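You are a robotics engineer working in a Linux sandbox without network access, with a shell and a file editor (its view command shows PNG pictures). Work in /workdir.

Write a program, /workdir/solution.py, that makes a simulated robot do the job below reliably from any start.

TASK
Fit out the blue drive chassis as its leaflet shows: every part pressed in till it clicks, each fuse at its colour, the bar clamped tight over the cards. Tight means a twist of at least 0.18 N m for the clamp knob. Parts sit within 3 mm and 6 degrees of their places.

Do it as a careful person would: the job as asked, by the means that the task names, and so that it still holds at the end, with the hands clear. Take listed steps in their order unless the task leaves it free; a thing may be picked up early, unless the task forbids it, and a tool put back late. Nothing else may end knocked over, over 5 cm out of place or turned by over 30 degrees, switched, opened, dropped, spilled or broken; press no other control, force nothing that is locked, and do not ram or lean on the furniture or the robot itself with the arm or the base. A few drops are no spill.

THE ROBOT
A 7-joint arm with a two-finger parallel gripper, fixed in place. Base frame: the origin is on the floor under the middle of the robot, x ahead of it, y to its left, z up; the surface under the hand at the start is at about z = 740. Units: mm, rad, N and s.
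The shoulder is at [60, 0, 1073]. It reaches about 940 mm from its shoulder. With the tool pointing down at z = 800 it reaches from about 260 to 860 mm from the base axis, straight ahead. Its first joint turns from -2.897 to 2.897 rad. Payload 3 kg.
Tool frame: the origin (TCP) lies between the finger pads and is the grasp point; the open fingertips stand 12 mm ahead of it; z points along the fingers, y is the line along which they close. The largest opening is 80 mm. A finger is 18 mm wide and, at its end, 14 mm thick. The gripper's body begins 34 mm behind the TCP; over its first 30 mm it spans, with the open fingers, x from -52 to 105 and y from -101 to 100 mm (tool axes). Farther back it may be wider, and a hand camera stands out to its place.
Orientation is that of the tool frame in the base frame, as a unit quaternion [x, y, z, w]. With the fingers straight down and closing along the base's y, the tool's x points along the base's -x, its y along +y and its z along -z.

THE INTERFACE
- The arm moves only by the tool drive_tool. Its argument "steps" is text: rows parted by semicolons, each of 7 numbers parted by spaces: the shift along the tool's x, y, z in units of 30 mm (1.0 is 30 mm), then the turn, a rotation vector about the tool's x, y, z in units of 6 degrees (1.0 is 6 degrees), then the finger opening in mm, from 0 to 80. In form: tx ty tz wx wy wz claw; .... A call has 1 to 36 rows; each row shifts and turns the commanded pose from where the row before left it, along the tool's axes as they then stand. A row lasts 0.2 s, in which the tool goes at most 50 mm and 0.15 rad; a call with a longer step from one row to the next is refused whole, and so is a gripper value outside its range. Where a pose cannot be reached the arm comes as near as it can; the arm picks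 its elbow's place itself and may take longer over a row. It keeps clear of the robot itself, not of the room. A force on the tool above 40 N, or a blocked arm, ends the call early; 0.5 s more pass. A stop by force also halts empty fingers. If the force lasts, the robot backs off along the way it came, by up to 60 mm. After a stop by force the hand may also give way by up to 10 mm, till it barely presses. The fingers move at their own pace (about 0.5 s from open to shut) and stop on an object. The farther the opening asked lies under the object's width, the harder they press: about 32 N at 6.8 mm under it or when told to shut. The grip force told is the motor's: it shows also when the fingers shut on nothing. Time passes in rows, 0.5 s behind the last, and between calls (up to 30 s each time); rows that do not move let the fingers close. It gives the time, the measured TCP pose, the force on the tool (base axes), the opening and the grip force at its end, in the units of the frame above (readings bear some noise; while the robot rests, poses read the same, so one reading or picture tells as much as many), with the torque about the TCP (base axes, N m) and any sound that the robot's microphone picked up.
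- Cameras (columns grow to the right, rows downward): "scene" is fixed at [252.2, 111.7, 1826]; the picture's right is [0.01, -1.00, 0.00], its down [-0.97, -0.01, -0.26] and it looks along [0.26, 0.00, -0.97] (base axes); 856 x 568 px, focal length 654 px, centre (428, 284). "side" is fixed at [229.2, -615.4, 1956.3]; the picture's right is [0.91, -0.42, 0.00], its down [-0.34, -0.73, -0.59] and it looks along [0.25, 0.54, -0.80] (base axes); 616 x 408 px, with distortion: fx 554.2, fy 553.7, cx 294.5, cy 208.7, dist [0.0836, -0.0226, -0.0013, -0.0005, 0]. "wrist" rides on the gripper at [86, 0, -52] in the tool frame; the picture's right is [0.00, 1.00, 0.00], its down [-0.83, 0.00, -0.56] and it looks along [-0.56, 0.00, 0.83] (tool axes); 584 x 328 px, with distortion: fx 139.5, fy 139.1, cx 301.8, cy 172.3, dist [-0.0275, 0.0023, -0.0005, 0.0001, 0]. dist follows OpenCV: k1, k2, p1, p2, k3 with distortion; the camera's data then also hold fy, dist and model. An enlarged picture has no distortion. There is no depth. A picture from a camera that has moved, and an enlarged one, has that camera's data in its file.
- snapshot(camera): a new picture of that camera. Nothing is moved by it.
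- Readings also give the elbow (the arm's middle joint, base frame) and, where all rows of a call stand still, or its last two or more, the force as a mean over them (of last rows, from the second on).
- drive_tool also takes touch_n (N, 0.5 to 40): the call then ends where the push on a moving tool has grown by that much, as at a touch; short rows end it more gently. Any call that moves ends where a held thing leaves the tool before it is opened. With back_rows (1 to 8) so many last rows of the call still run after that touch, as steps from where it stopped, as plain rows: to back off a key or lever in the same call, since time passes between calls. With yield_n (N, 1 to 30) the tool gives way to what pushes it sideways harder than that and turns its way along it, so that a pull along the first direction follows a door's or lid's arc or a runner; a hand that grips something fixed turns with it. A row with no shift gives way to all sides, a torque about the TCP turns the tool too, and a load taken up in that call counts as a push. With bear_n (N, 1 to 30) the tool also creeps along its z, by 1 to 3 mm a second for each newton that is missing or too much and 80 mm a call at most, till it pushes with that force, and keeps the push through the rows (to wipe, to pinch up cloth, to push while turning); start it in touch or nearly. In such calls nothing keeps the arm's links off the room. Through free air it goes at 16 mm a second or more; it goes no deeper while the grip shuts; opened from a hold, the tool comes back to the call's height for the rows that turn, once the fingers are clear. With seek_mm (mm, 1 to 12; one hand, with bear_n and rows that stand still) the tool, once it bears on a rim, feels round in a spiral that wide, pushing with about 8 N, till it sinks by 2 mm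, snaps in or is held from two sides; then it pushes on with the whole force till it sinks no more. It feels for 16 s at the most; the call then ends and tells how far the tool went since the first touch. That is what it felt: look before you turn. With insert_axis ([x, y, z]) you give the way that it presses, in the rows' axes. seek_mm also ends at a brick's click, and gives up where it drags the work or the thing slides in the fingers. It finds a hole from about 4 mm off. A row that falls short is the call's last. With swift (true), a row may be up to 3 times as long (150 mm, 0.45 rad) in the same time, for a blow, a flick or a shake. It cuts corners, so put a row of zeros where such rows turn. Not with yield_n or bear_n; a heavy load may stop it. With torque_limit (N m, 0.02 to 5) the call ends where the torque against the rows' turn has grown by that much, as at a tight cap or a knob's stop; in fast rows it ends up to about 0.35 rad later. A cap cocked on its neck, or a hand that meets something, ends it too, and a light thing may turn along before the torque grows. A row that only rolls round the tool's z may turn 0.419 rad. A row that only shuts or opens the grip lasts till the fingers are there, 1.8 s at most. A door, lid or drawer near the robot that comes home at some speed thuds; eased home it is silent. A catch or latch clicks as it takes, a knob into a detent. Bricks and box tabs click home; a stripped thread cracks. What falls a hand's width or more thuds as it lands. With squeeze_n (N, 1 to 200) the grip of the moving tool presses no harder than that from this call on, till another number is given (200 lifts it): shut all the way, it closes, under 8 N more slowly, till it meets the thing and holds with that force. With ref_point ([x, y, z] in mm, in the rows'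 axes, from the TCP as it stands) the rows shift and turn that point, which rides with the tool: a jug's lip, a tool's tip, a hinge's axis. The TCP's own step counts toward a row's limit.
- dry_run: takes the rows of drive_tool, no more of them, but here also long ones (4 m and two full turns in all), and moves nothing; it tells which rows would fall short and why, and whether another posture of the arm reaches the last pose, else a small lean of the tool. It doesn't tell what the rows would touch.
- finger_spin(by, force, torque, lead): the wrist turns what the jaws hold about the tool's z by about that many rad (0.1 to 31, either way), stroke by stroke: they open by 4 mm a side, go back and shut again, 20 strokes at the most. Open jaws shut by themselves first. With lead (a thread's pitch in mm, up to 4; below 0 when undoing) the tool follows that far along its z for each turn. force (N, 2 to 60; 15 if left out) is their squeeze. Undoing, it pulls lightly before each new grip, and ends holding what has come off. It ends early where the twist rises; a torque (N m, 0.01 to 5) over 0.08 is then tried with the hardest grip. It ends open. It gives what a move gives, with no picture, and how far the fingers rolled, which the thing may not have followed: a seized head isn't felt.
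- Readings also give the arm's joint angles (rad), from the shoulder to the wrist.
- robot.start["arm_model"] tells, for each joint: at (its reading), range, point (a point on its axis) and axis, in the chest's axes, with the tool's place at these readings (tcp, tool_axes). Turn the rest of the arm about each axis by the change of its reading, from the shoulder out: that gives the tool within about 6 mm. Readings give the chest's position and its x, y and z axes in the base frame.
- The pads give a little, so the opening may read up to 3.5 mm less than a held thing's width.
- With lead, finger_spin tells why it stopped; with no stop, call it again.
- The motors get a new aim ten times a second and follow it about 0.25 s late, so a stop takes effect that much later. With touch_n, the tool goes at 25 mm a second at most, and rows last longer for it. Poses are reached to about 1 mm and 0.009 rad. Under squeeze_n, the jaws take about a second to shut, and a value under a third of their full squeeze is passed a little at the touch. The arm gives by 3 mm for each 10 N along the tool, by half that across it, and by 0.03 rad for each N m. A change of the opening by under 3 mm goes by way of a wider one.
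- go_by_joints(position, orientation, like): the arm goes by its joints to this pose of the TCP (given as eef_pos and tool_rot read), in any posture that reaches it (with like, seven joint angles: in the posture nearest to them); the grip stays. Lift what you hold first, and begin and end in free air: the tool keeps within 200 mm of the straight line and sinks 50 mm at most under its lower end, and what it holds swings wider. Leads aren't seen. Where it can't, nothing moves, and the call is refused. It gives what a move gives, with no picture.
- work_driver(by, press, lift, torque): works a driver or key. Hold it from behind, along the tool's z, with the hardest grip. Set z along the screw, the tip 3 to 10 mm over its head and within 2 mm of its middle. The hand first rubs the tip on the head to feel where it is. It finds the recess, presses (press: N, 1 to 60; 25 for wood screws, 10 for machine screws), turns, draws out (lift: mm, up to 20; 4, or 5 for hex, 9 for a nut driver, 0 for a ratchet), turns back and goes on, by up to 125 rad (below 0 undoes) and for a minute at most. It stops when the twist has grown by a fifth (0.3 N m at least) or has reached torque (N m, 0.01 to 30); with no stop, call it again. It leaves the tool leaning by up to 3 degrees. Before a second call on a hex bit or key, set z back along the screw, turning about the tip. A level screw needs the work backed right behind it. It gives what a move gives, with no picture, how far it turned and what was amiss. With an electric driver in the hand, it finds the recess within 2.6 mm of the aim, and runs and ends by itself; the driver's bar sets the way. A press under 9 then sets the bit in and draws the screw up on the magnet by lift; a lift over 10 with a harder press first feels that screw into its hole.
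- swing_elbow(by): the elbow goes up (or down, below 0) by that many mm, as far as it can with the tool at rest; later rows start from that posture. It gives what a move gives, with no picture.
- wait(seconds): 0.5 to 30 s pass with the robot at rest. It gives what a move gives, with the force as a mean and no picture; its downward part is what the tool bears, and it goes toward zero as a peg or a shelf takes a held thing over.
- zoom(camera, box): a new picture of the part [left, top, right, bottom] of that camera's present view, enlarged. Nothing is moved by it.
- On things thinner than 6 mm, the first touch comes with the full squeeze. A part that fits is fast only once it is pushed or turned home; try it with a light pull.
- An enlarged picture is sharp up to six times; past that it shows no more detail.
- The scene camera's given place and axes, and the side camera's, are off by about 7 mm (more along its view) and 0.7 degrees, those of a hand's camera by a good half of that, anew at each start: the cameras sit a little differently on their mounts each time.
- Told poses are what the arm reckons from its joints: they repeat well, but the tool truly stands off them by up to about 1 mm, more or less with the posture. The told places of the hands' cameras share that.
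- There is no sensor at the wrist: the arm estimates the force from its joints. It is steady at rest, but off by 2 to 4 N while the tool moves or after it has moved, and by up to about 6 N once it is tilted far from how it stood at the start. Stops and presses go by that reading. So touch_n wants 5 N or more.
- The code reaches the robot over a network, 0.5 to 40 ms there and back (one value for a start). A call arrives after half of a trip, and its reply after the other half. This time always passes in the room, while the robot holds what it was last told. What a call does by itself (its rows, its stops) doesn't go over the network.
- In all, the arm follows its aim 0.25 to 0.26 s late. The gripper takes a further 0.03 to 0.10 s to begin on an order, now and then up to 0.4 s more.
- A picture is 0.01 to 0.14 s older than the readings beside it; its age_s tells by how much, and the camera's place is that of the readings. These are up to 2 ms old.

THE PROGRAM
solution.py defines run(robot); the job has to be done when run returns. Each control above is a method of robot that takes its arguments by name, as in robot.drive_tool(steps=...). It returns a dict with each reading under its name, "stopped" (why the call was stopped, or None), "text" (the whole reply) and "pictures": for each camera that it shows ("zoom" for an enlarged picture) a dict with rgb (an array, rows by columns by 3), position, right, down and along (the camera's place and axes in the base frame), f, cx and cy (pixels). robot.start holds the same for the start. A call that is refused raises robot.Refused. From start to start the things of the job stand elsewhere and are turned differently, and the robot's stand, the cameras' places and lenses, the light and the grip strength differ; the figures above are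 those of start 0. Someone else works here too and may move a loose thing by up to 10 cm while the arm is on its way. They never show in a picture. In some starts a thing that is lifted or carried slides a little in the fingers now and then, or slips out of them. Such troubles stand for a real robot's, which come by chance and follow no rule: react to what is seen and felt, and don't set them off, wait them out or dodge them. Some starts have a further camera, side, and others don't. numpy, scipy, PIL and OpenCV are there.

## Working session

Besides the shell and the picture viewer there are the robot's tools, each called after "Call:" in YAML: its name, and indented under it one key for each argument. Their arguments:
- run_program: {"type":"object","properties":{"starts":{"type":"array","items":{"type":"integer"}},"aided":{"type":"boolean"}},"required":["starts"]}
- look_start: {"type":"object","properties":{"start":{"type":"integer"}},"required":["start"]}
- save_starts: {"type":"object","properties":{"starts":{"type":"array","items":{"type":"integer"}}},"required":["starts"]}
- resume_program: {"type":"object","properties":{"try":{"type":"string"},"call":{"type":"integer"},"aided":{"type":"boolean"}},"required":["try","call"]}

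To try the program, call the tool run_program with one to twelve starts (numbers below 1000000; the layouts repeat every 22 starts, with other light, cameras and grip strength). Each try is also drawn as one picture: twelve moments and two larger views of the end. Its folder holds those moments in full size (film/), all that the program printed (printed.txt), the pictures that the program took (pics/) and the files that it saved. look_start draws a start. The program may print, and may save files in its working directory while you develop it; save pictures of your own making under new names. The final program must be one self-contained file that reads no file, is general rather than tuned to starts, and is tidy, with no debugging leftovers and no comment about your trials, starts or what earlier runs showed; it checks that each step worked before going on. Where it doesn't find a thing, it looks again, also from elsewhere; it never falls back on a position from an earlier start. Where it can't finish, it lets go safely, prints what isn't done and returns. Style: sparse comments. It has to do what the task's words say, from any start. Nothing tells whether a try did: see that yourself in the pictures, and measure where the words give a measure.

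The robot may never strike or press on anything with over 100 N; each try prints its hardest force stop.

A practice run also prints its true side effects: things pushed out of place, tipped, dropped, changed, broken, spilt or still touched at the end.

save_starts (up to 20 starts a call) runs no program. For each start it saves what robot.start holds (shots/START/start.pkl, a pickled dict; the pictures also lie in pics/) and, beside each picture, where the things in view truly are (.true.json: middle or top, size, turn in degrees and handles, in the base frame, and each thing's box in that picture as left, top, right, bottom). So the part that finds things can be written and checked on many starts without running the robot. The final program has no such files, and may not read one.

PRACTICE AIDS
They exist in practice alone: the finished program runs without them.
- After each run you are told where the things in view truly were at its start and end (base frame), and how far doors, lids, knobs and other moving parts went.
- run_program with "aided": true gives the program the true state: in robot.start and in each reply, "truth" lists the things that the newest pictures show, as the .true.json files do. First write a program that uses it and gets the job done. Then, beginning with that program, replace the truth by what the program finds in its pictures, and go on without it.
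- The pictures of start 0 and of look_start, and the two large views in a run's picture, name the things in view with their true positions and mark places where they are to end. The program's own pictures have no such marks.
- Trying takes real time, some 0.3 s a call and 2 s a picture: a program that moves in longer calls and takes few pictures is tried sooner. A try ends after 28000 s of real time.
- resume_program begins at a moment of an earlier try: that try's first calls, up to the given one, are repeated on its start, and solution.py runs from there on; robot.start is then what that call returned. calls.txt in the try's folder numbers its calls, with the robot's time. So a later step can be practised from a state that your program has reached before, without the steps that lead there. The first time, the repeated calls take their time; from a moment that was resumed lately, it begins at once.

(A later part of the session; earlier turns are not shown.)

View /workdir/runs/037_start68/film.png

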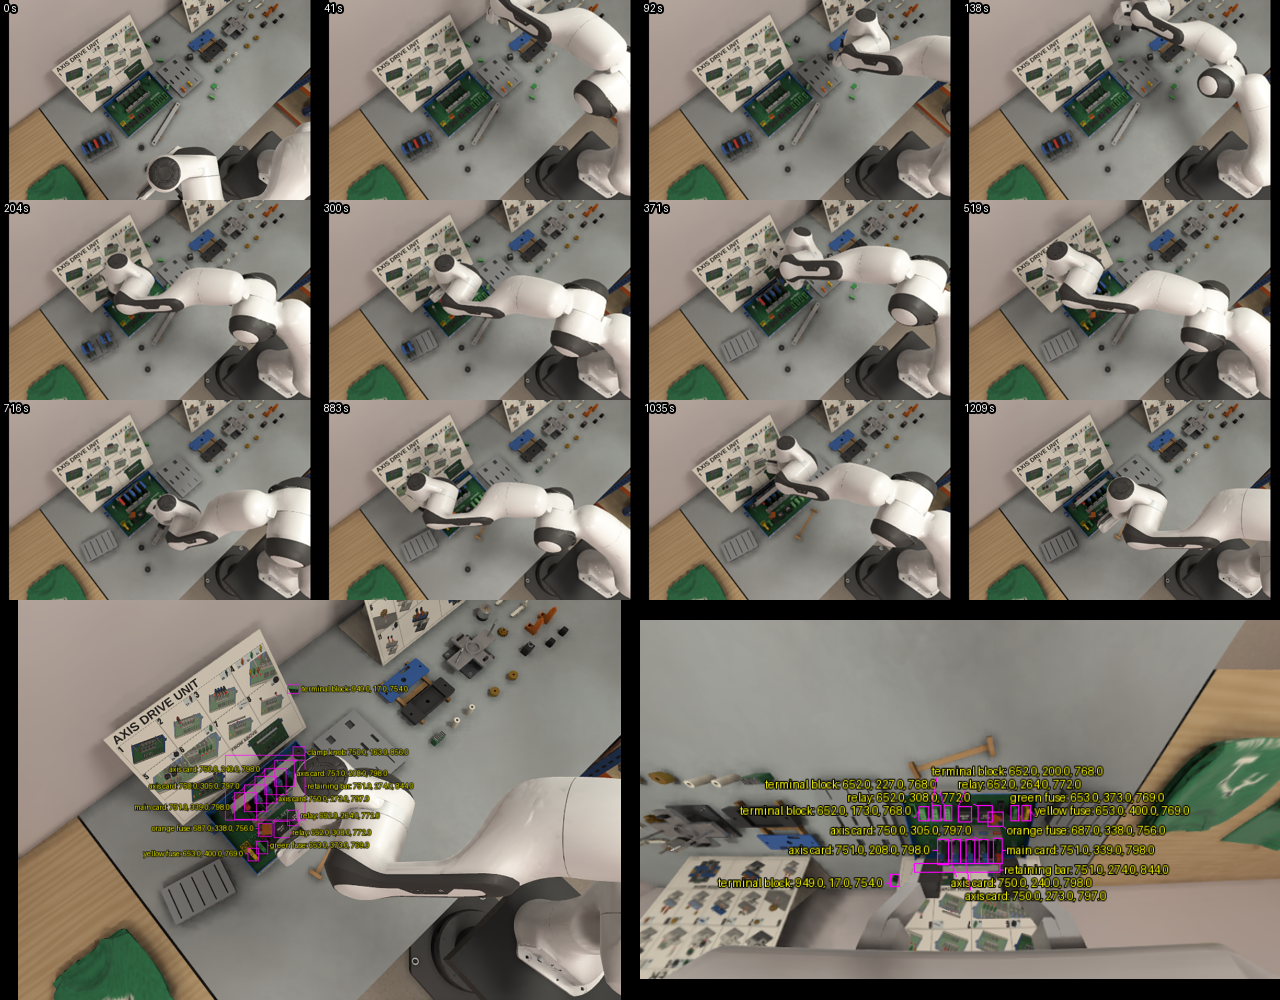

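```bash
cd /workdir && wc -l src/*.py && ls runs | tail -20 && cat build.sh
```

```text
   213 src/10_geometry.py
   180 src/20_models.py
   270 src/30_vision.py
   138 src/35_parts.py
   265 src/40_finding.py
    96 src/45_ground.py
   211 src/50_arm.py
   152 src/55_scene.py
   172 src/60_cell.py
   154 src/65_finder.py
   246 src/70_planner.py
   237 src/80_hand.py
   206 src/90_job.py
  2540 total
024_start57
024_start58
024_start60
024_start61
025_start61
026_start61
027_start61
028_start61
029_start61
030_start61
031_start61
032_start61
033_start61
034_start61
035_start61
036_start61
037_start68
037_start73
037_start84
037_start85
#!/bin/bash
cd /workdir
if [ "$1" = dev ]; then cat src/[0-9]*.py $2 > solution.py; else cat src/[0-9]*.py | grep -v '#dbg$' > solution.py; fi
cat src/[0-9]*.py > dev/sol.py
python3 -c "import solution" && wc -l solution.py
```

```bash
cd /workdir && cat src/90_job.py
```

```text
# ---------------------------------------------------------------- the job

class Job:
    TURNS = (-45, -30, -20, -10, 10, 20, 30)

    def __init__(self, robot):
        self.cell = Cell(robot)
        self.arm, self.scene = self.cell.arm, self.cell.scene
        self.finder, self.planner, self.hand = Finder(self.cell), Planner(self.cell), Hand(self.cell)
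        self.done, self.shunned, self.caught, self.wary = {}, [], [], True

    def to_do(self, kinds):
        return [i for i, (kind, _) in enumerate(SEATS) if kind in kinds and i not in self.done]

    def choose(self, kind, seat):
        """The plan for the next part to take, and that part; it may be one that is in the way."""
        loose = [part for part in self.scene.loose()
                 if not any(wanted is part.kind and other is not seat and sits_in(wanted, part.T, other) for wanted, other in SEATS)]
        blocking = [part for part in loose
                    if min(solid.outside(apply(part.T, part.kind.skin)).min() for solid in kind.shape.placed(seat)) < 2]
        parts = blocking or sorted((part for part in loose if part.kind is kind), key=lambda part: lean(part.T))
        best = None
        for turns, part in product(((0,), self.TURNS), parts):
            if best is None or best[0].cost > (3 if turns == (0,) else 46):
                plan = self.planner.plan(part, seat if part.kind is kind else None, turns, self.shunned)
                best = (plan, part) if plan and (best is None or plan.cost < best[0].cost) else best
        for part, other in product(parts, loose):
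            if best is None and other not in parts and norm(other.middle - part.middle) < 110:
                plan = self.planner.plan(other, None, (0,), self.shunned)
                best = plan and (plan, other)
        return best

    def fetch(self, part, plan):
        """Takes a part. The first time that it looks other than expected, it goes back to be examined anew."""
        note("plan", part.kind.name, part.middle, "cost", plan.cost, "home", plan.home, "tilt", steepness(plan.pick), "opening", plan.opening, plan.grasp[:3, 3])  #dbg
        self.shunned.append(plan.pick)
        self.hand.take(part, plan)
        clarity = self.hand.lift(part)
        if clarity is None:
            self.loosen(part)
            raise Trouble(f"the {part.kind.name} did not come free")
        if clarity < .47 and self.wary:
            self.wary, part.merit = False, 0
            self.hand.set_down(part, self.hand.way_back(part))
            raise Trouble(f"the {part.kind.name} did not sit in the fingers as expected")
        self.shunned.pop()

    def loosen(self, part):
        """Tips a fuse that has a blade caught in the tray till it lies free. Each try counts against the part."""
        kind = part.kind
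        self.caught.append(kind)
        while kind in FUSES:
            self.finder.find_again(part)
            self.scene.find_tray_again()
            part = next(iter(self.scene.loose(kind)), None)
            if part is None or lean(part.T) > 80 or abs(part.solids[0].corners[:, 2].min() - TRAY_TOP) > 4:
                return
            self.caught.append(kind)
            if self.caught.count(kind) > 5:
                return
            self.hand.tip_over(part)

    def deliver(self, part, seat):
        """Carries the held part to its seat, or to a rest, and lets go; tells whether it went into the seat."""
        pushes = 0
        for attempt in range(6):
            plan = self.planner.place(part, seat, Grasps(part.grasp[None], np.array([self.arm.width + .6]), np.zeros(1)))
            place = plan.place if plan else self.hand.way_back(part)
            note("deliver", plan and plan.cost, plan and plan.home, place[:3, 3], lean(place), steepness(place @ part.grasp))  #dbg
            self.cell.travel(self.hand.hover(part, place))
            picture, _, change = self.hand.inspect(part)
            if change > 3 and attempt < 4:
                continue
            place = self.corrected(place, picture, part)
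            if not (plan and plan.home):
                self.hand.set_down(part, place)
                return False
            if self.hand.push_in(part, place):
                self.hand.let_go()
                return True
            self.arm.nudge((part.kind.sink + 5) * Z, 8)
            pushes += 1
            if pushes == 2:
                break
        part.merit = 0
        raise Trouble(f"the {part.kind.name} did not go in")

    def corrected(self, place, picture, held):
        """A place on a fixture, as the picture has that fixture; this also takes out the arm's error in this posture."""
        foot = place[:3, 3] * (1, 1, 0) + 6 * Z
        for name, (shape, T) in self.scene.fixtures.items():
            if shape in (CHASSIS, TRAY, RACK) and any(solid.outside(foot) < 0 for solid in shape.placed(T)):
                mark, found = self.scene.sight_fixture(name, picture, held)
                note(name, untwist(inv(T) @ found) * (1, 1, 1, 57, 57, 57), mark)  #dbg
                if mark > .3:
                    if shape is not CHASSIS and norm((found - T)[:2, 3]) > 2:
                        self.scene.fixtures[name] = (shape, T @ twist(untwist(inv(T) @ found) * (1, 1, 0, 0, 0, 1)))
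                    return found @ inv(T) @ place
        return place

    def fasten(self, part, seat):
        """Makes a part fast that sits in its seat; tells whether that worked."""
        if part.kind is BAR:
            return (part.T - seat)[2, 3] < 2.5
        if part.kind is KNOB:
            tight = self.hand.tighten(seat, *self.planner.stroke(part, seat))
            return tight and self.hand.sees_at(part, seat, 1.5)
        return self.hand.press(seat) and (self.arm.snapped or self.hand.sees_at(part, seat, 2))

    def recover(self):
        """After a trouble, sets a held part down, or notes a lost one as such."""
        for _ in range(2):
            with suppress(Trouble):
                if self.cell.holds():
                    self.deliver(self.cell.load, None)
        with suppress(Trouble):
            if self.cell.holds():
                self.hand.feel_down(-self.arm.aim[2, 3] * Z, 8)
                self.hand.let_go()
        if self.cell.load is not None:
            T = self.arm.tool @ inv(self.cell.load.grasp)
            fall = apply(T, self.cell.load.kind.shape.corners)[:, 2].min() - self.scene.ground().under(T[:3, 3])
            self.hand.release(shift(z=-max(fall, 0)) @ T)

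    def fill(self, kind, seat):
        """Gets a part of the kind into the seat and makes it fast; returns it, or None."""
        self.wary, stuck = True, False
        for _ in range(14):
            if self.arm.bumps > 3:
                raise Trouble("the arm keeps meeting something that it has not seen")
            if self.caught.count(kind) > 5:
                break
            if self.arm.reading["time_s"] > 2700: raise RuntimeError("too long")  #dbg
            try:
                self.finder.refresh(kind, seat)
                part = next((part for part in self.scene.loose(kind) if sits_in(kind, part.T, seat)), None)
                if part is None or stuck and kind is not KNOB:
                    plan, part = self.choose(kind, seat) or (None, None)
                    if part is None:
                        return None
                    self.fetch(part, plan)
                    stuck = False
                    if not self.deliver(part, seat if part.kind is kind else None):
                        continue
                    if kind in CLICKING and self.arm.snapped:
                        return part
                    if kind not in CLICKING and not self.hand.sees_at(part, seat, 2.5 if kind is BAR else 10):
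                        continue
                    part.T = seat
                stuck = True
                self.scene.doubt(part)
                if self.fasten(part, seat):
                    return part
            except Trouble as trouble:
                print(f"At {self.arm.reading['time_s']:.0f} s {trouble}.")
                note("TROUBLE", trouble)  #dbg
                self.recover()
        return None

    def complete(self, i):
        part = self.fill(*SEATS[i])
        if part:
            part.T, part.fitted, part.doubted = SEATS[i][1], True, False
            self.done[i] = part
            note("DONE", part.kind.name, time.process_time())  #dbg

    def mend(self):
        """After a part was heard to pop out, presses all of them home again."""
        self.arm.popped = False
        for i, part in list(self.done.items()):
            with suppress(Trouble):
                if part.kind in CLICKING and (part.kind not in CARDS or self.to_do([BAR])) and not self.hand.press(part.T):
                    self.done.pop(i).fitted = False
                    self.scene.doubt(part)
                    self.complete(i)

    def work(self):
        self.cell.find_chassis()
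        self.finder.take_stock()
        for stage, needs in ((CLICKING, []), ([BAR], CARDS), ([KNOB], [BAR])):
            for i in 2 * self.to_do(stage):
                if i not in self.done and not self.to_do(needs):
                    self.complete(i)
                for _ in range(3):
                    if self.arm.popped:
                        self.mend()

    def withdraw(self):
        self.recover()
        with suppress(Trouble):
            self.cell.travel(shift(-170, 0, 260) @ DOWN)


def run(robot):
    job = Job(robot)
    try:
        job.work()
    except Trouble as trouble:
        print(f"Stopped: {trouble}.")
    except Exception: traceback.print_exc()  #dbg
    job.withdraw()
    left = ", ".join(SEATS[i][0].name for i in job.to_do(CLICKING + [BAR, KNOB]))
    print(f"Not fitted: {left}." if left else "The chassis is fitted out.")
    pickle.dump(dict(frame=job.arm.frame, lens=job.arm.lens, mount=job.arm.mount, shots=SHOTS, inhand=INHAND, clutter=job.scene.clutter[::4, ::4], fix={k: v[1] for k, v in job.scene.fixtures.items()}, parts=[(p.kind.name, p.T, p.merit) for p in job.scene.parts]), open("state.pkl", "wb"))  #dbg
    print("cpu", round(time.process_time()), "MB", resource.getrusage(0).ru_maxrss // 1000)  #dbg
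    open("log.txt", "w").write("\n".join(LOG))  #dbg
```

```bash
cd /workdir && cat src/80_hand.py
```

```text
# ---------------------------------------------------------------- handling parts

class Hand:
    """Takes a part, keeps an eye on how it sits in the fingers, and makes it fast."""

    def __init__(self, cell):
        self.cell, self.arm, self.scene = cell, cell.arm, cell.scene
        self.origin, self.unseen = None, []

    def feel_down(self, way, force=12.):
        """Moves till something is met, and tells how much of the way is left."""
        arm = self.arm
        goal, before = arm.aim[:3, 3] + way, arm.force
        for _ in range(3):
            stopped = arm.nudge(goal - arm.aim[:3, 3], 5, touch_n=force)
            self.cell.check_load()
            if not stopped or norm(arm.force - before) > 5:
                break
        return unit(way) @ (goal - arm.tool[:3, 3])

    def sight(self, part):
        """The part as a picture from just above shows it; raises if it is no longer there."""
        picture = self.arm.photograph(part.middle, 2 if part.kind is BAR else 3.5)
        shape, others, upward = part.kind.shape, self.scene.around(part.middle, part), part.T[2, :3] ** 2
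        spread = np.r_[1.5 - 1.2 * upward, .015 + .025 * upward]
        tries = [fit(shape, T, [picture], spread, (2, 1.2, .8, .6), others)[0]
                 for T in (part.T, slide_onto(shape, part.T, picture, 5, others))]
        marks = [support(shape, T, picture, others) for T in tries]
        best = int(marks[1].sum() > 1.2 * marks[0].sum())
        note("sight", picture.number, part.kind.name, untwist(inv(part.T) @ tries[best]) * (1, 1, 1, 57, 57, 57), len(marks[best]), marks[best].mean())  #dbg
        if len(marks[best]) < 30:
            return part.T
        if marks[best].mean() > .4 and norm(apply(tries[best], part.kind.middle) - part.middle) < 3.5:
            return tries[best]
        if any(norm(part.middle - point) < 1.5 for point in self.unseen):
            return part.T
        self.unseen.append(part.middle)
        self.scene.doubt(part)
        raise Trouble(f"the {part.kind.name} is no longer where it was")

    def take(self, part, plan):
        arm, up = self.arm, approach(plan.pick)
        tips = apply(plan.pick, finger_skin(round(plan.opening)))[:, 2].min()
        rise = up * max(4, (part.levels.max() + 3 - tips) / up[2])
        self.cell.travel(shift(*rise + 14 * Z) @ plan.pick, plan.opening)
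        lying = inv(part.T) @ plan.pick
        pick = self.sight(part) @ lying
        self.scene.doubt(part)
        arm.move(shift(*rise) @ pick)
        arm.settle(shift(*rise) @ pick, within=.4 if plan.opening < plan.span + 8 else .8)
        arrived = self.feel_down(-rise) < 3
        if arrived:
            arm.grip(0)
        askew = spans(part, plan.pick[None])[0]
        jammed = askew > plan.span + 2 and plan.span + 1 <= arm.width < askew + 3
        if not (arrived and (jammed or -2.4 < arm.width - plan.span < 1)):
            arm.grip(max(plan.opening, arm.width + 3.3 * arrived))
            arm.nudge(rise + 10 * Z, 8)
            part.merit = 0
            raise Trouble(f"the fingers did not get hold of the {part.kind.name}")
        part.grasp = (lying if jammed else plan.grasp) @ twist(untwist(inv(pick) @ arm.tool) * (1, 0, 1, 0, 1, 0))
        self.cell.load, self.origin = part, arm.tool

    def lift(self, part):
        """Lifts a part just taken and tells how clearly it then shows in the fingers; None if it does not come free."""
        arm, height = self.arm, part.kind.sink + 12
        lifted, pocketed = shift(z=height) @ arm.aim, self.scene.in_tray(part, 1)
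        stuck = arm.move(lifted, 8, touch_n=20)
        self.cell.check_load()
        if not stuck:
            self.cell.follow([lifted] * 2)
            picture, clarity, _ = self.inspect(part)
            if not (pocketed and self.scene.tray_came_up(picture, part, height)):
                return clarity
        self.feel_down((self.origin - arm.aim)[:3, 3], 15)
        self.let_go()
        return None

    def tip_over(self, fuse):
        """Tips a fuse on the tray over its bottom edge. The fingertips roll on the tray and so hold that down."""
        arm, (length, width, height), ground, T = self.arm, fuse.kind.size, self.scene.ground(fuse), fuse.T
        if T[:2, 0] @ (self.scene.place_of("tray") - T)[:2, 3] < 0:
            T = T @ turn(Z, 180)
        edge = shift(*apply(T, (length / 2, 0, -height))[:2], TRAY_TOP - 4) @ turn(Z, heading(T[:3, 1]) - 90)
        arcs = [[edge @ turn(Y, angle) @ shift(-8, 0, 12) @ turn(Z, yaw) @ DOWN for angle in range(12, 52, 3)] for yaw in (0, 180)]
        arc = max((list(takewhile(lambda tool: self.cell.can_hold(shift(z=4) @ tool, ground) is not None, arc)) for arc in arcs), key=len)
        for _ in range(2 if len(arc) > 6 else 0):
            self.cell.travel(shift(z=35) @ arc[0], width + 6)
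            if self.feel_down(-30 * Z) > 3:
                break
            arm.move(arc[0], 1)
            arm.grip(0)
            arm.drive([*arc, arc[-1]])
            arm.photograph(fuse.middle, 2.6)  #dbg
            arm.grip(width + 6)
            arm.nudge(35 * Z, 7)
            fuse.T = edge @ shift(z=4) @ turn(Y, max(lean(T) + 40, 70)) @ shift(-length / 2, 0, height)
        fuse.merit = 0
        self.scene.doubt(fuse)

    def inspect(self, part):
        """Measures how the part sits in the fingers. Returns the picture, how clear it is, and the change."""
        kind, corners = part.kind, part.kind.shape.corners
        picture = self.arm.photograph(apply(self.arm.tool @ inv(part.grasp), corners.mean(0)), 2.6 if kind in SMALL_PARTS else 1.7)
        if kind is BAR:
            return picture, 1, 0
        merit, T = held_pose(kind, part.grasp, picture)
        change = norm(apply(T, corners) - apply(picture.tool @ inv(part.grasp), corners), axis=1).max()
        note("in hand", picture.number, kind.name, untwist(inv(picture.tool) @ T @ part.grasp) * (1, 1, 1, 57, 57, 57), "merit", merit, "moved", change)  #dbg
        INHAND.append((picture.number, kind.name, T))  #dbg
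        if merit < .25:
            return picture, merit, 0
        part.grasp = inv(T) @ picture.tool
        return picture, merit, change

    def release(self, T):
        """Notes that the held part is now loose, at about this pose."""
        part, self.cell.load = self.cell.load, None
        part.T, part.grasp = T, None
        self.scene.doubt(part)

    def let_go(self, by=3.4):
        """Opens the fingers and draws them off the part."""
        arm, part = self.arm, self.cell.load
        self.release(arm.tool @ inv(part.grasp))
        arm.grip(arm.width + by)
        tips = apply(arm.tool, finger_skin(round(arm.opening)))[:, 2].min()
        arm.nudge(approach(arm.tool) * max(6, part.levels.max() + 8 - tips), 6)

    def way_back(self, part):
        """The pose in which the held part goes back to where it was taken."""
        T = self.origin @ inv(part.grasp)
        return shift(z=max(0, part.levels.min() - apply(T, part.kind.shape.corners)[:, 2].min())) @ T

    def set_down(self, part, place):
        """Lowers a part and lets go. An upright one goes along its own axis and feels sideways for its pocket."""
        arm, upright = self.arm, lean(place) < 16
        above = (part.kind.sink + 2) * (place[:3, 2] if upright else Z)
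        for aside in (0, -2.5, 2.5, -5, 5) if upright else (0,):
            over = shift(*above) @ place @ shift(y=aside) @ part.grasp
            arm.nudge((over - arm.aim)[2, 3] * Z)
            arm.move(over)
            arm.settle(over, apply(inv(part.grasp), -part.kind.size[2] * Z), .5)
            if self.feel_down(-above - .8 * Z, 8) < 4:
                break
            note("missed pocket", aside)  #dbg
        room = self.scene.ground().finger_room(shift(z=1) @ arm.tool[None], arm.width + 3)[0]
        self.let_go(3.4 + np.clip(room, 0, 8))

    def hover(self, part, place):
        """A tool pose over the place, in which the held part and the fingers are clear."""
        tools = np.array([shift(z=part.kind.sink + height) @ place @ part.grasp for height in range(12, 43, 6)])
        return tools[np.argmax(self.scene.ground().finger_room(tools, self.arm.width) >= 3)]

    def push_in(self, part, seat):
        """Lowers the part into its seat as far as the fingers can take it; tells whether it went in."""
        arm, kind = self.arm, part.kind
        goal, enough, force = {BLOCK: (7, 8.4, 12), BAR: (0, 11, 10), KNOB: (4, 9.5, 8)}.get(kind, (-4, 0, 18))
        over, foot = shift(z=kind.sink + 2) @ seat @ part.grasp, apply(inv(part.grasp), kind.shape.corners[:, 2].min() * Z)
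        drop = (over - arm.aim)[2, 3] * Z
        arm.snapped = False
        arm.move(shift(*-drop) @ over)
        arm.settle(shift(*-drop) @ over, foot, .5)
        if self.feel_down(drop) < 2:
            arm.settle(over, foot, degrees=.25 if kind is BAR else .5)
            self.feel_down((goal - kind.sink - 2) * Z, force)
        height = (arm.tool @ inv(part.grasp) - seat)[2, 3]
        note("pushed to", height, arm.snapped)  #dbg
        if not arm.snapped and height > enough:
            axis = [round(float(v), 4) for v in -arm.aim[2, :3]]
            arm.drive([arm.aim] * 2, bear_n=25 if force > 12 else 10, seek_mm=3, insert_axis=axis)
            arm.aim = arm.tool
            self.cell.check_load()
            height = (arm.tool @ inv(part.grasp) - seat)[2, 3]
            note("sought to", height, arm.snapped)  #dbg
        return arm.snapped or height < max(enough, 4)

    def sees_at(self, part, seat, heights):
        """Whether a picture from here shows the part in its seat, within this range of heights."""
        kind, others = part.kind, self.scene.around(seat[:3, 3], part)
        picture = self.arm.photograph(apply(seat, kind.middle), 2 if kind is BAR else 3.5)
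        tries = [fit(kind.shape, shift(z=height) @ seat, [picture], (.5, .5, 1.5, .015, .015, .015), (2, 1.2, .8, .6), others)[0]
                 for height in (0, 3.5, 7)]
        merit, T = max(((close_merit(kind, T, picture, others), T) for T in tries), key=lambda found: found[0])
        note("seen", picture.number, kind.name, untwist(inv(seat) @ T) * (1, 1, 1, 57, 57, 57), merit)  #dbg
        INHAND.append((picture.number, kind.name, T))  #dbg
        return merit > .45 and sits_in(kind, T, seat, heights)

    def press(self, seat):
        """Presses on a part's top with shut fingers till it clicks; tells whether it is then at its level."""
        arm, over = self.arm, shift(*seat[:3, 3] + 25 * Z) @ DOWN
        arm.snapped = False
        for force in (15, 25, 35):
            self.cell.travel(over, 0)
            arm.settle(over, within=.6)
            height = self.feel_down(-(13 + .3 * force) * Z, force) - .3 * force
            note("pressed", height, arm.snapped)  #dbg
            arm.nudge(20 * Z, 10)
            if arm.snapped:
                return True
        return -5 < height < 2.5

    def tighten(self, seat, hold, sweep):
        """Turns a knob down its stud in strokes; tells whether it ended tight.

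        The jaws are the torque limiter. They ride over the knob's corners at 0.25 to 0.35 N m,
        which shows in their opening.
        """
        arm, slips = self.arm, 0

        def tool(angle, height=0.):
            return seat @ shift(z=height) @ turn(Z, -angle) @ hold

        def arc(first, last, sinking):
            return [tool(angle, -sinking * angle / sweep) for angle in np.linspace(first, last, abs(last - first) // 8 + 2)]

        self.cell.travel(tool(0, 24), KNOB_OPENING)
        arm.settle(tool(0, 24), within=.5)
        if self.feel_down(-24 * Z) > 3:
            raise Trouble("the fingers did not get round the knob")
        for _ in range(3000 // sweep):
            widths, arm.opening = [], 0
            for first, last in ((0, sweep - 30), (sweep - 30, sweep - 15), (sweep - 15, sweep)):
                stopped = arm.drive(arc(first, last, 1), squeeze_n=26)
                widths.append(arm.width)
                if stopped:
                    break
            note("stroke", widths, arm.reading["ft_torque"], stopped)  #dbg
            slips = slips + 1 if np.ptp(widths) > .9 else 0
            arm.grip(KNOB_OPENING, squeeze_n=200)
            if slips == 2 or stopped or min(widths) < 22:
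                break
            self.cell.follow(arc(sweep, 0, 0))
        arm.nudge(24 * Z, 8)
        return slips == 2
```

```bash
cd /workdir && cat src/70_planner.py
```

```text
# ---------------------------------------------------------------- choosing grasps and places

STEEPEST, DETOUR, KNOB_OPENING = 56, 9., 37
PROUD = {BLOCK: 7.5, KNOB: 5.5}


@dataclass
class Grasps:
    """Tool poses in a part's frame, the width that each must span, and the risk in each."""
    poses: np.ndarray
    widths: np.ndarray
    risks: np.ndarray

    def __getitem__(self, which):
        return Grasps(self.poses[which], self.widths[which], self.risks[which])

    def thinned(self):
        """The indices of a few of the best grasps from each direction."""
        families = {}
        for i in np.argsort(self.risks):
            families.setdefault(tuple(self.poses[i, :3, :3].round(2).ravel()), []).append(i)
        return np.array([i for members in families.values() for i in members[:7:3]][:600])


def fouls_hand(kind, span, grasps):
    across, along, ahead = np.moveaxis(apply(inv(grasps), kind.skin[::2]), -1, 0)
    fingers = (abs(across) < 10) & (abs(along) > span / 2 + .5) & (ahead < 13)
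    return (fingers | (abs(across) < 25) & (ahead < -30)).any(1)


@lru_cache(None)
def grasps_of(kind):
    """All the ways to have both pads on the body and nothing else against the hand."""
    pad = grid(-8, 9, -5, 11, 1).reshape(-1, 3)[:, (0, 2, 1)]
    offsets = np.array([shift(x, 0, z) for x in range(-10, 11, 2) for z in range(-22, 3)])
    holds = np.concatenate([turn(Y, angle) @ DOWN @ offsets for angle in range(-180, 180, 5)])
    x, _, z = np.moveaxis(apply(holds, pad).astype(np.float32), -1, 0)
    (length, width, height), overall = kind.size, -kind.shape.corners[:, 2].min()
    sides = [(shift(*kind.middle), 9 if kind.round else length, height, width, 0)]
    if not kind.round and kind is not BAR:
        sides.append((shift(*kind.middle) @ turn(Z, 90), width, height, length, 2.5))
    if kind in SMALL_PARTS and not kind.round:
        sides.append((shift(z=-overall / 2) @ turn(X, 90), length, width, overall, 5))
    rows = []
    for side, (frame, breadth, depth, span, risk) in enumerate(sides):
        touching = (abs(x) <= breadth / 2) & (abs(z) <= depth / 2)
        area = touching.sum(1) + 1e-3
        risks = risk + 2 * np.maximum(min(200, .9 * area.max()) / area - 1, 0)
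        risks += .2 * abs((x * touching).sum(1) / area) + .02 * abs(holds[:, 0, 3])
        firm = (area > 35) & ((side < 2) | (np.hypot(abs(x) - 5, z).min(1) < .8))
        poses, risks = frame @ holds[firm], risks[firm]
        clear = ~in_batches(partial(fouls_hand, kind, span), poses)
        rows += [(turn(Z, yaw) @ poses[clear] @ turn(Z, roll), np.full(clear.sum(), span), risks[clear])
                 for yaw in range(0, 180 if kind.round else 1, 36) for roll in (0, 180)]
    return Grasps(*(np.concatenate(column) for column in zip(*rows)))


def spans(part, tools):
    """How wide the fingers have to be to pass the body."""
    x, y, z = np.moveaxis(apply(inv(tools) @ part.T, part.kind.shape.solids[0].skin(5)), -1, 0)
    return 2 * (abs(y) * ((abs(x) < 12) & (z < 15))).max(-1)


def steepness(tools):
    return 180 - lean(tools)


def approach(tool):
    """The way up and out of a grasp, between the pads."""
    return unit(Z - tool[2, 1] * tool[:3, 1])


@dataclass
class Plan:
    """Place is the part's pose where it is let go; pick is the tool's pose where it is taken."""
    cost: float
    index: int
    place: np.ndarray
    home: bool
    grasp: np.ndarray = None
    pick: np.ndarray = None
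    span: float = 0.
    opening: float = 0.


class Planner:
    """Finds the safest way to a seat: straight there, or by way of a rest for a better grasp."""

    def __init__(self, cell):
        self.cell, self.scene = cell, cell.scene
        self.least = {}

    def hazard(self, ground, tools, openings, care=1.):
        """For each tool pose, the risk of touching something or falling short, and the fingers' spare room."""
        slack = self.cell.arm.linkage.slack(self.cell.arm.frame @ tools)
        room, risk = np.full(len(tools), -1), np.full(len(tools), np.inf)
        for opening in np.unique(openings.round()):
            same = (openings.round() == opening) & (slack > 3)
            room[same] = ground.finger_room(tools[same], opening)
        palm = ground.palm_room(tools[room >= 0])
        risk[room >= 0] = np.where(palm < 1, np.inf, np.interp(palm, Ground.MARGINS, (0, 12, 6, 3, 1.2, .4, 0)))
        risk += care * np.interp(room, Ground.MARGINS, (7, 4, 2, 1.2, .5, .2, 0)) + np.interp(slack, (3, 10, 30), (4, 1, 0))
        return risk, room

    def free_spots(self, ground, near):
        room = cv2.distanceTransform((ground.height < 1).astype(np.uint8), cv2.DIST_L2, 3)
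        points = grid(-330, -140, -300, 300, 10).reshape(-1, 3)
        merit = np.minimum(room.take(ground.cells(points)), 110) - .06 * norm(points - near, axis=1)
        for _ in range(3):
            spot = points[merit.argmax()]
            merit[norm(points - spot, axis=1) < 70] = -np.inf
            yield spot

    def holders(self, part):
        """Empty places that keep a part upright, as poses of its body's bottom."""
        tray, rack = self.scene.place_of("tray"), self.scene.place_of("rack")
        places = []
        if part.kind in FUSES and tray is not None:
            places = [tray @ shift(x, y, TRAY_TOP) for x, y in TRAY_POCKETS]
        if part.kind in CARDS and rack is not None:
            places = [rack @ shift(0, k * RACK_PITCH, RACK_CARD_TOP - part.kind.size[2]) for k in range(-2, 3)]
        others = [solid for other in self.scene.parts if other is not part for solid in other.solids]
        return [T for T in places if all(solid.outside(T[:3, 3]) > 12 for solid in others)]

    def rests(self, part, ground):
        """Poses in which to set a part down for another grasp, and what each costs."""
        kind, rests = part.kind, []
        for holder, yaw in product(self.holders(part), (0, 180)):
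            for angle in (0, 5, -5, 9, -9, 13, -13) if kind in FUSES else (0,):
                T = holder @ turn(Z, yaw) @ shift(z=.08 * abs(angle)) @ turn(X, angle) @ shift(z=kind.size[2])
                rests.append((T, DETOUR + (angle / 8) ** 2))
        ways = [(Z, 1 if kind.steady else 5, kind.steady), (-Z, 6, 0)]
        ways += [(up, 3.5, 12) for up in (Y, -Y)] + [(up, 4, 6) for up in (X, -X)]
        spots = list(self.free_spots(ground, part.middle))
        for up, detours, slack in [] if kind in CARDS and rests else ways:
            leans = [(X, 0)] + [(axis, share * slack) for axis in (X, Y) for share in (-1, -.5, .5, 1) if slack]
            for axis, angle in leans:
                T = turn(axis, angle) @ upright_on(up) @ shift(*-kind.middle)
                T = shift(z=-apply(T, kind.shape.corners)[:, 2].min()) @ T
                cost = detours * DETOUR + 2.5 * (angle / (slack or 1)) ** 2
                rests += [(shift(*spot) @ turn(Z, yaw) @ T, cost + .3 * rank)
                          for rank, spot in enumerate(spots) for yaw in range(0, 360, 30)]
        return (np.array(column) for column in zip(*rests))

    def can_right(self, kind, T, ground):
        """Whether the hand would have room for the steep grasp that stands the part up from this pose."""
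        tool = shift(*apply(T, kind.middle) * (1, 1, 0) + 17 * Z) @ turn(Z, heading(T[:3, 2])) @ turn(Y, 46) @ DOWN
        return abs(T[2, 2]) > .8 or (ground.hand_room(shift(z=6) @ tool[None], 40)[0] >= 3
                                     and self.cell.can_hold(tool, ground) is not None)

    def pair(self, kind, grasps, places, costs, ground, home, usable, bound=99.):
        """The best of the grasps with the best of the places, if they cost less than the bound."""
        raised = shift(z=PROUD.get(kind, 4.) if home else 0) @ places
        tilts = np.degrees(np.arccos(np.clip(-places[:, 2, :3] @ grasps.poses[:, :3, 2].T, -1, 1)))
        i, j = np.nonzero(tilts < STEEPEST)
        palms = apply(grasps.poses, PALM.corners[:40])
        above = np.einsum("nk,npk->np", raised[i, 2, :3], palms[j]).min(1) + raised[i, 2, 3] > 1
        i, j = i[above], j[above]
        floors = costs[i] + grasps.risks[j] + (tilts[i, j] / (10 if home else 35)) ** 2
        order, best = np.argsort(floors)[:30000], None
        for first in range(0, len(order), 600):
            batch = order[first:first + 600]
            if floors[batch[0]] > bound:
                break
            tools = raised[i[batch]] @ grasps.poses[j[batch]]
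            totals = floors[batch] + self.hazard(ground, tools, grasps.widths[j[batch]] + 2.4, .4 if home else 1)[0]
            totals += abs(np.arctan2(tools[:, 1, 0], -tools[:, 0, 0])) / (1 if home else 7)
            for k in np.argsort(totals)[:60]:
                place, index = places[i[batch[k]]], j[batch[k]]
                if totals[k] < bound and usable(index) and self.cell.can_hold(tools[k], ground) is not None:
                    if self.can_right(kind, place, ground):
                        best, bound = Plan(totals[k], index, place, home, grasps.poses[index]), totals[k]
        return best

    def homeward(self, kind, seat, grasps, ground, usable):
        """The best way into the seat; its cost is counted from that of the ideal grasp."""
        period = 36 if kind.round else 180 if kind.symmetric else 360
        seats = np.array([seat @ turn(Z, yaw) for yaw in range(0, 360, period)])
        key = seat.tobytes()
        if key not in self.least:
            ideal = self.pair(kind, grasps_of(kind), seats[:1], np.zeros(1), ground, True, lambda index: True)
            self.least[key] = ideal.cost if ideal else 0
        return self.pair(kind, grasps, seats, np.full(len(seats), -self.least[key]), ground, True, usable)

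    def place(self, part, seat, grasps, usable=lambda index: True):
        """The best of the grasps, and where to let go with it."""
        ground = self.scene.ground(part)
        plan = None if seat is None else self.homeward(part.kind, seat, grasps, ground, usable)
        if plan is None or plan.cost > DETOUR + grasps.risks.min():
            few = grasps.thinned()
            detour = self.pair(part.kind, grasps[few], *self.rests(part, ground), ground, False,
                               lambda index: usable(few[index]), plan.cost if plan else 99)
            if detour:
                plan, detour.index = detour, few[detour.index]
        return plan

    def stroke(self, knob, seat):
        """The hold on a knob at the start of a stroke, as upright as reach allows, and the stroke's angle."""
        ground, yaws = self.scene.ground(knob), np.arange(150, -151, -6)
        for tilt in (0, 12, 20, 28, 36):
            level = 6 * np.cos(np.radians(tilt)) + 9 * np.sin(np.radians(tilt)) - 13
            holds = np.array([shift(z=level) @ turn(Z, yaw) @ turn(Y, -tilt) @ DOWN @ shift(z=-6) for yaw in yaws])
            risks, _ = self.hazard(ground, seat @ holds, np.full(len(yaws), KNOB_OPENING))
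            joints = [self.cell.can_hold(tool, ground) for tool in shift(z=24) @ seat @ holds]
            risks += [np.inf if angles is None or abs(angles[6]) > 2.6 else .3 * abs(angles[6]) for angles in joints]
            for sweep in (156, 120, 96):
                worst = np.lib.stride_tricks.sliding_window_view(risks, sweep // 6 + 1).max(1)
                if worst.min() < 9:
                    note("stroke plan", tilt, sweep, yaws[worst.argmin()], worst.min())  #dbg
                    return holds[worst.argmin()], sweep
        raise Trouble("a knob was out of reach for turning")

    def plan(self, part, seat, turns=(0,), shunned=()):
        """How to take a part and where to let it go. The closing fingers may level it, or turn it by these angles."""
        ground = self.scene.ground(part)
        up = np.eye(3)[abs(part.T[2, :3]).argmax()]
        levelling = swing(part.T[:3, :3] @ up * np.sign(part.T[2, :3] @ up), Z)
        if part.kind in FUSES and self.scene.in_tray(part, 4) and norm(levelling) > .17:
            # Set fully upright, a fuse that has sunk into a pocket would be wedged there.
            levelling = .07 * unit(levelling)
        rows = []
        for nudge in [np.radians(angle) * Z for angle in turns] + [levelling] * int(norm(levelling) > .03):
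            nudged, grasps = shift(*part.middle) @ spin(nudge) @ shift(*-part.middle) @ part.T, grasps_of(part.kind)
            grasps = grasps[grasps.poses[:, :3, 2] @ nudged[2, :3] < -np.cos(np.radians(STEEPEST))]
            grasps = grasps[ground.under(apply(nudged @ grasps.poses, 12 * Z)) < apply(nudged @ grasps.poses, 12 * Z)[:, 2]]
            tools = nudged @ grasps.poses
            widths = in_batches(partial(spans, part), tools) if nudge.any() else grasps.widths
            risks, room = self.hazard(ground, tools, widths + 3)
            risks += grasps.risks + (steepness(tools) / 35) ** 2 + 12 * norm(nudge) + 15 * abs(tools[:, 2, 1])
            for tool in shunned:
                risks += 8 * (abs(tools - tool)[:, :3, :3].max((1, 2)) < .2) * (norm((tools - tool)[:, :3, 3], axis=1) < 12)
            columns = grasps.poses, grasps.widths, risks, tools, widths + 3 + np.clip(room, 0, 9)
            rows.append([column[np.isfinite(risks)] for column in columns])
        *columns, tools, openings = (np.concatenate(column) for column in zip(*rows))

        @lru_cache(None)
        def usable(i):
            way_in = np.array([shift(*approach(tools[i]) * back) @ tools[i] for back in (6, 15, 30)])
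            return ground.finger_room(way_in, openings[i]).min() >= 0 and self.cell.can_hold(tools[i], ground) is not None

        plan = self.place(part, seat, Grasps(*columns), usable) if len(tools) else None
        if plan:
            plan.pick, plan.span, plan.opening = tools[plan.index], columns[1][plan.index], openings[plan.index]
        return plan
```

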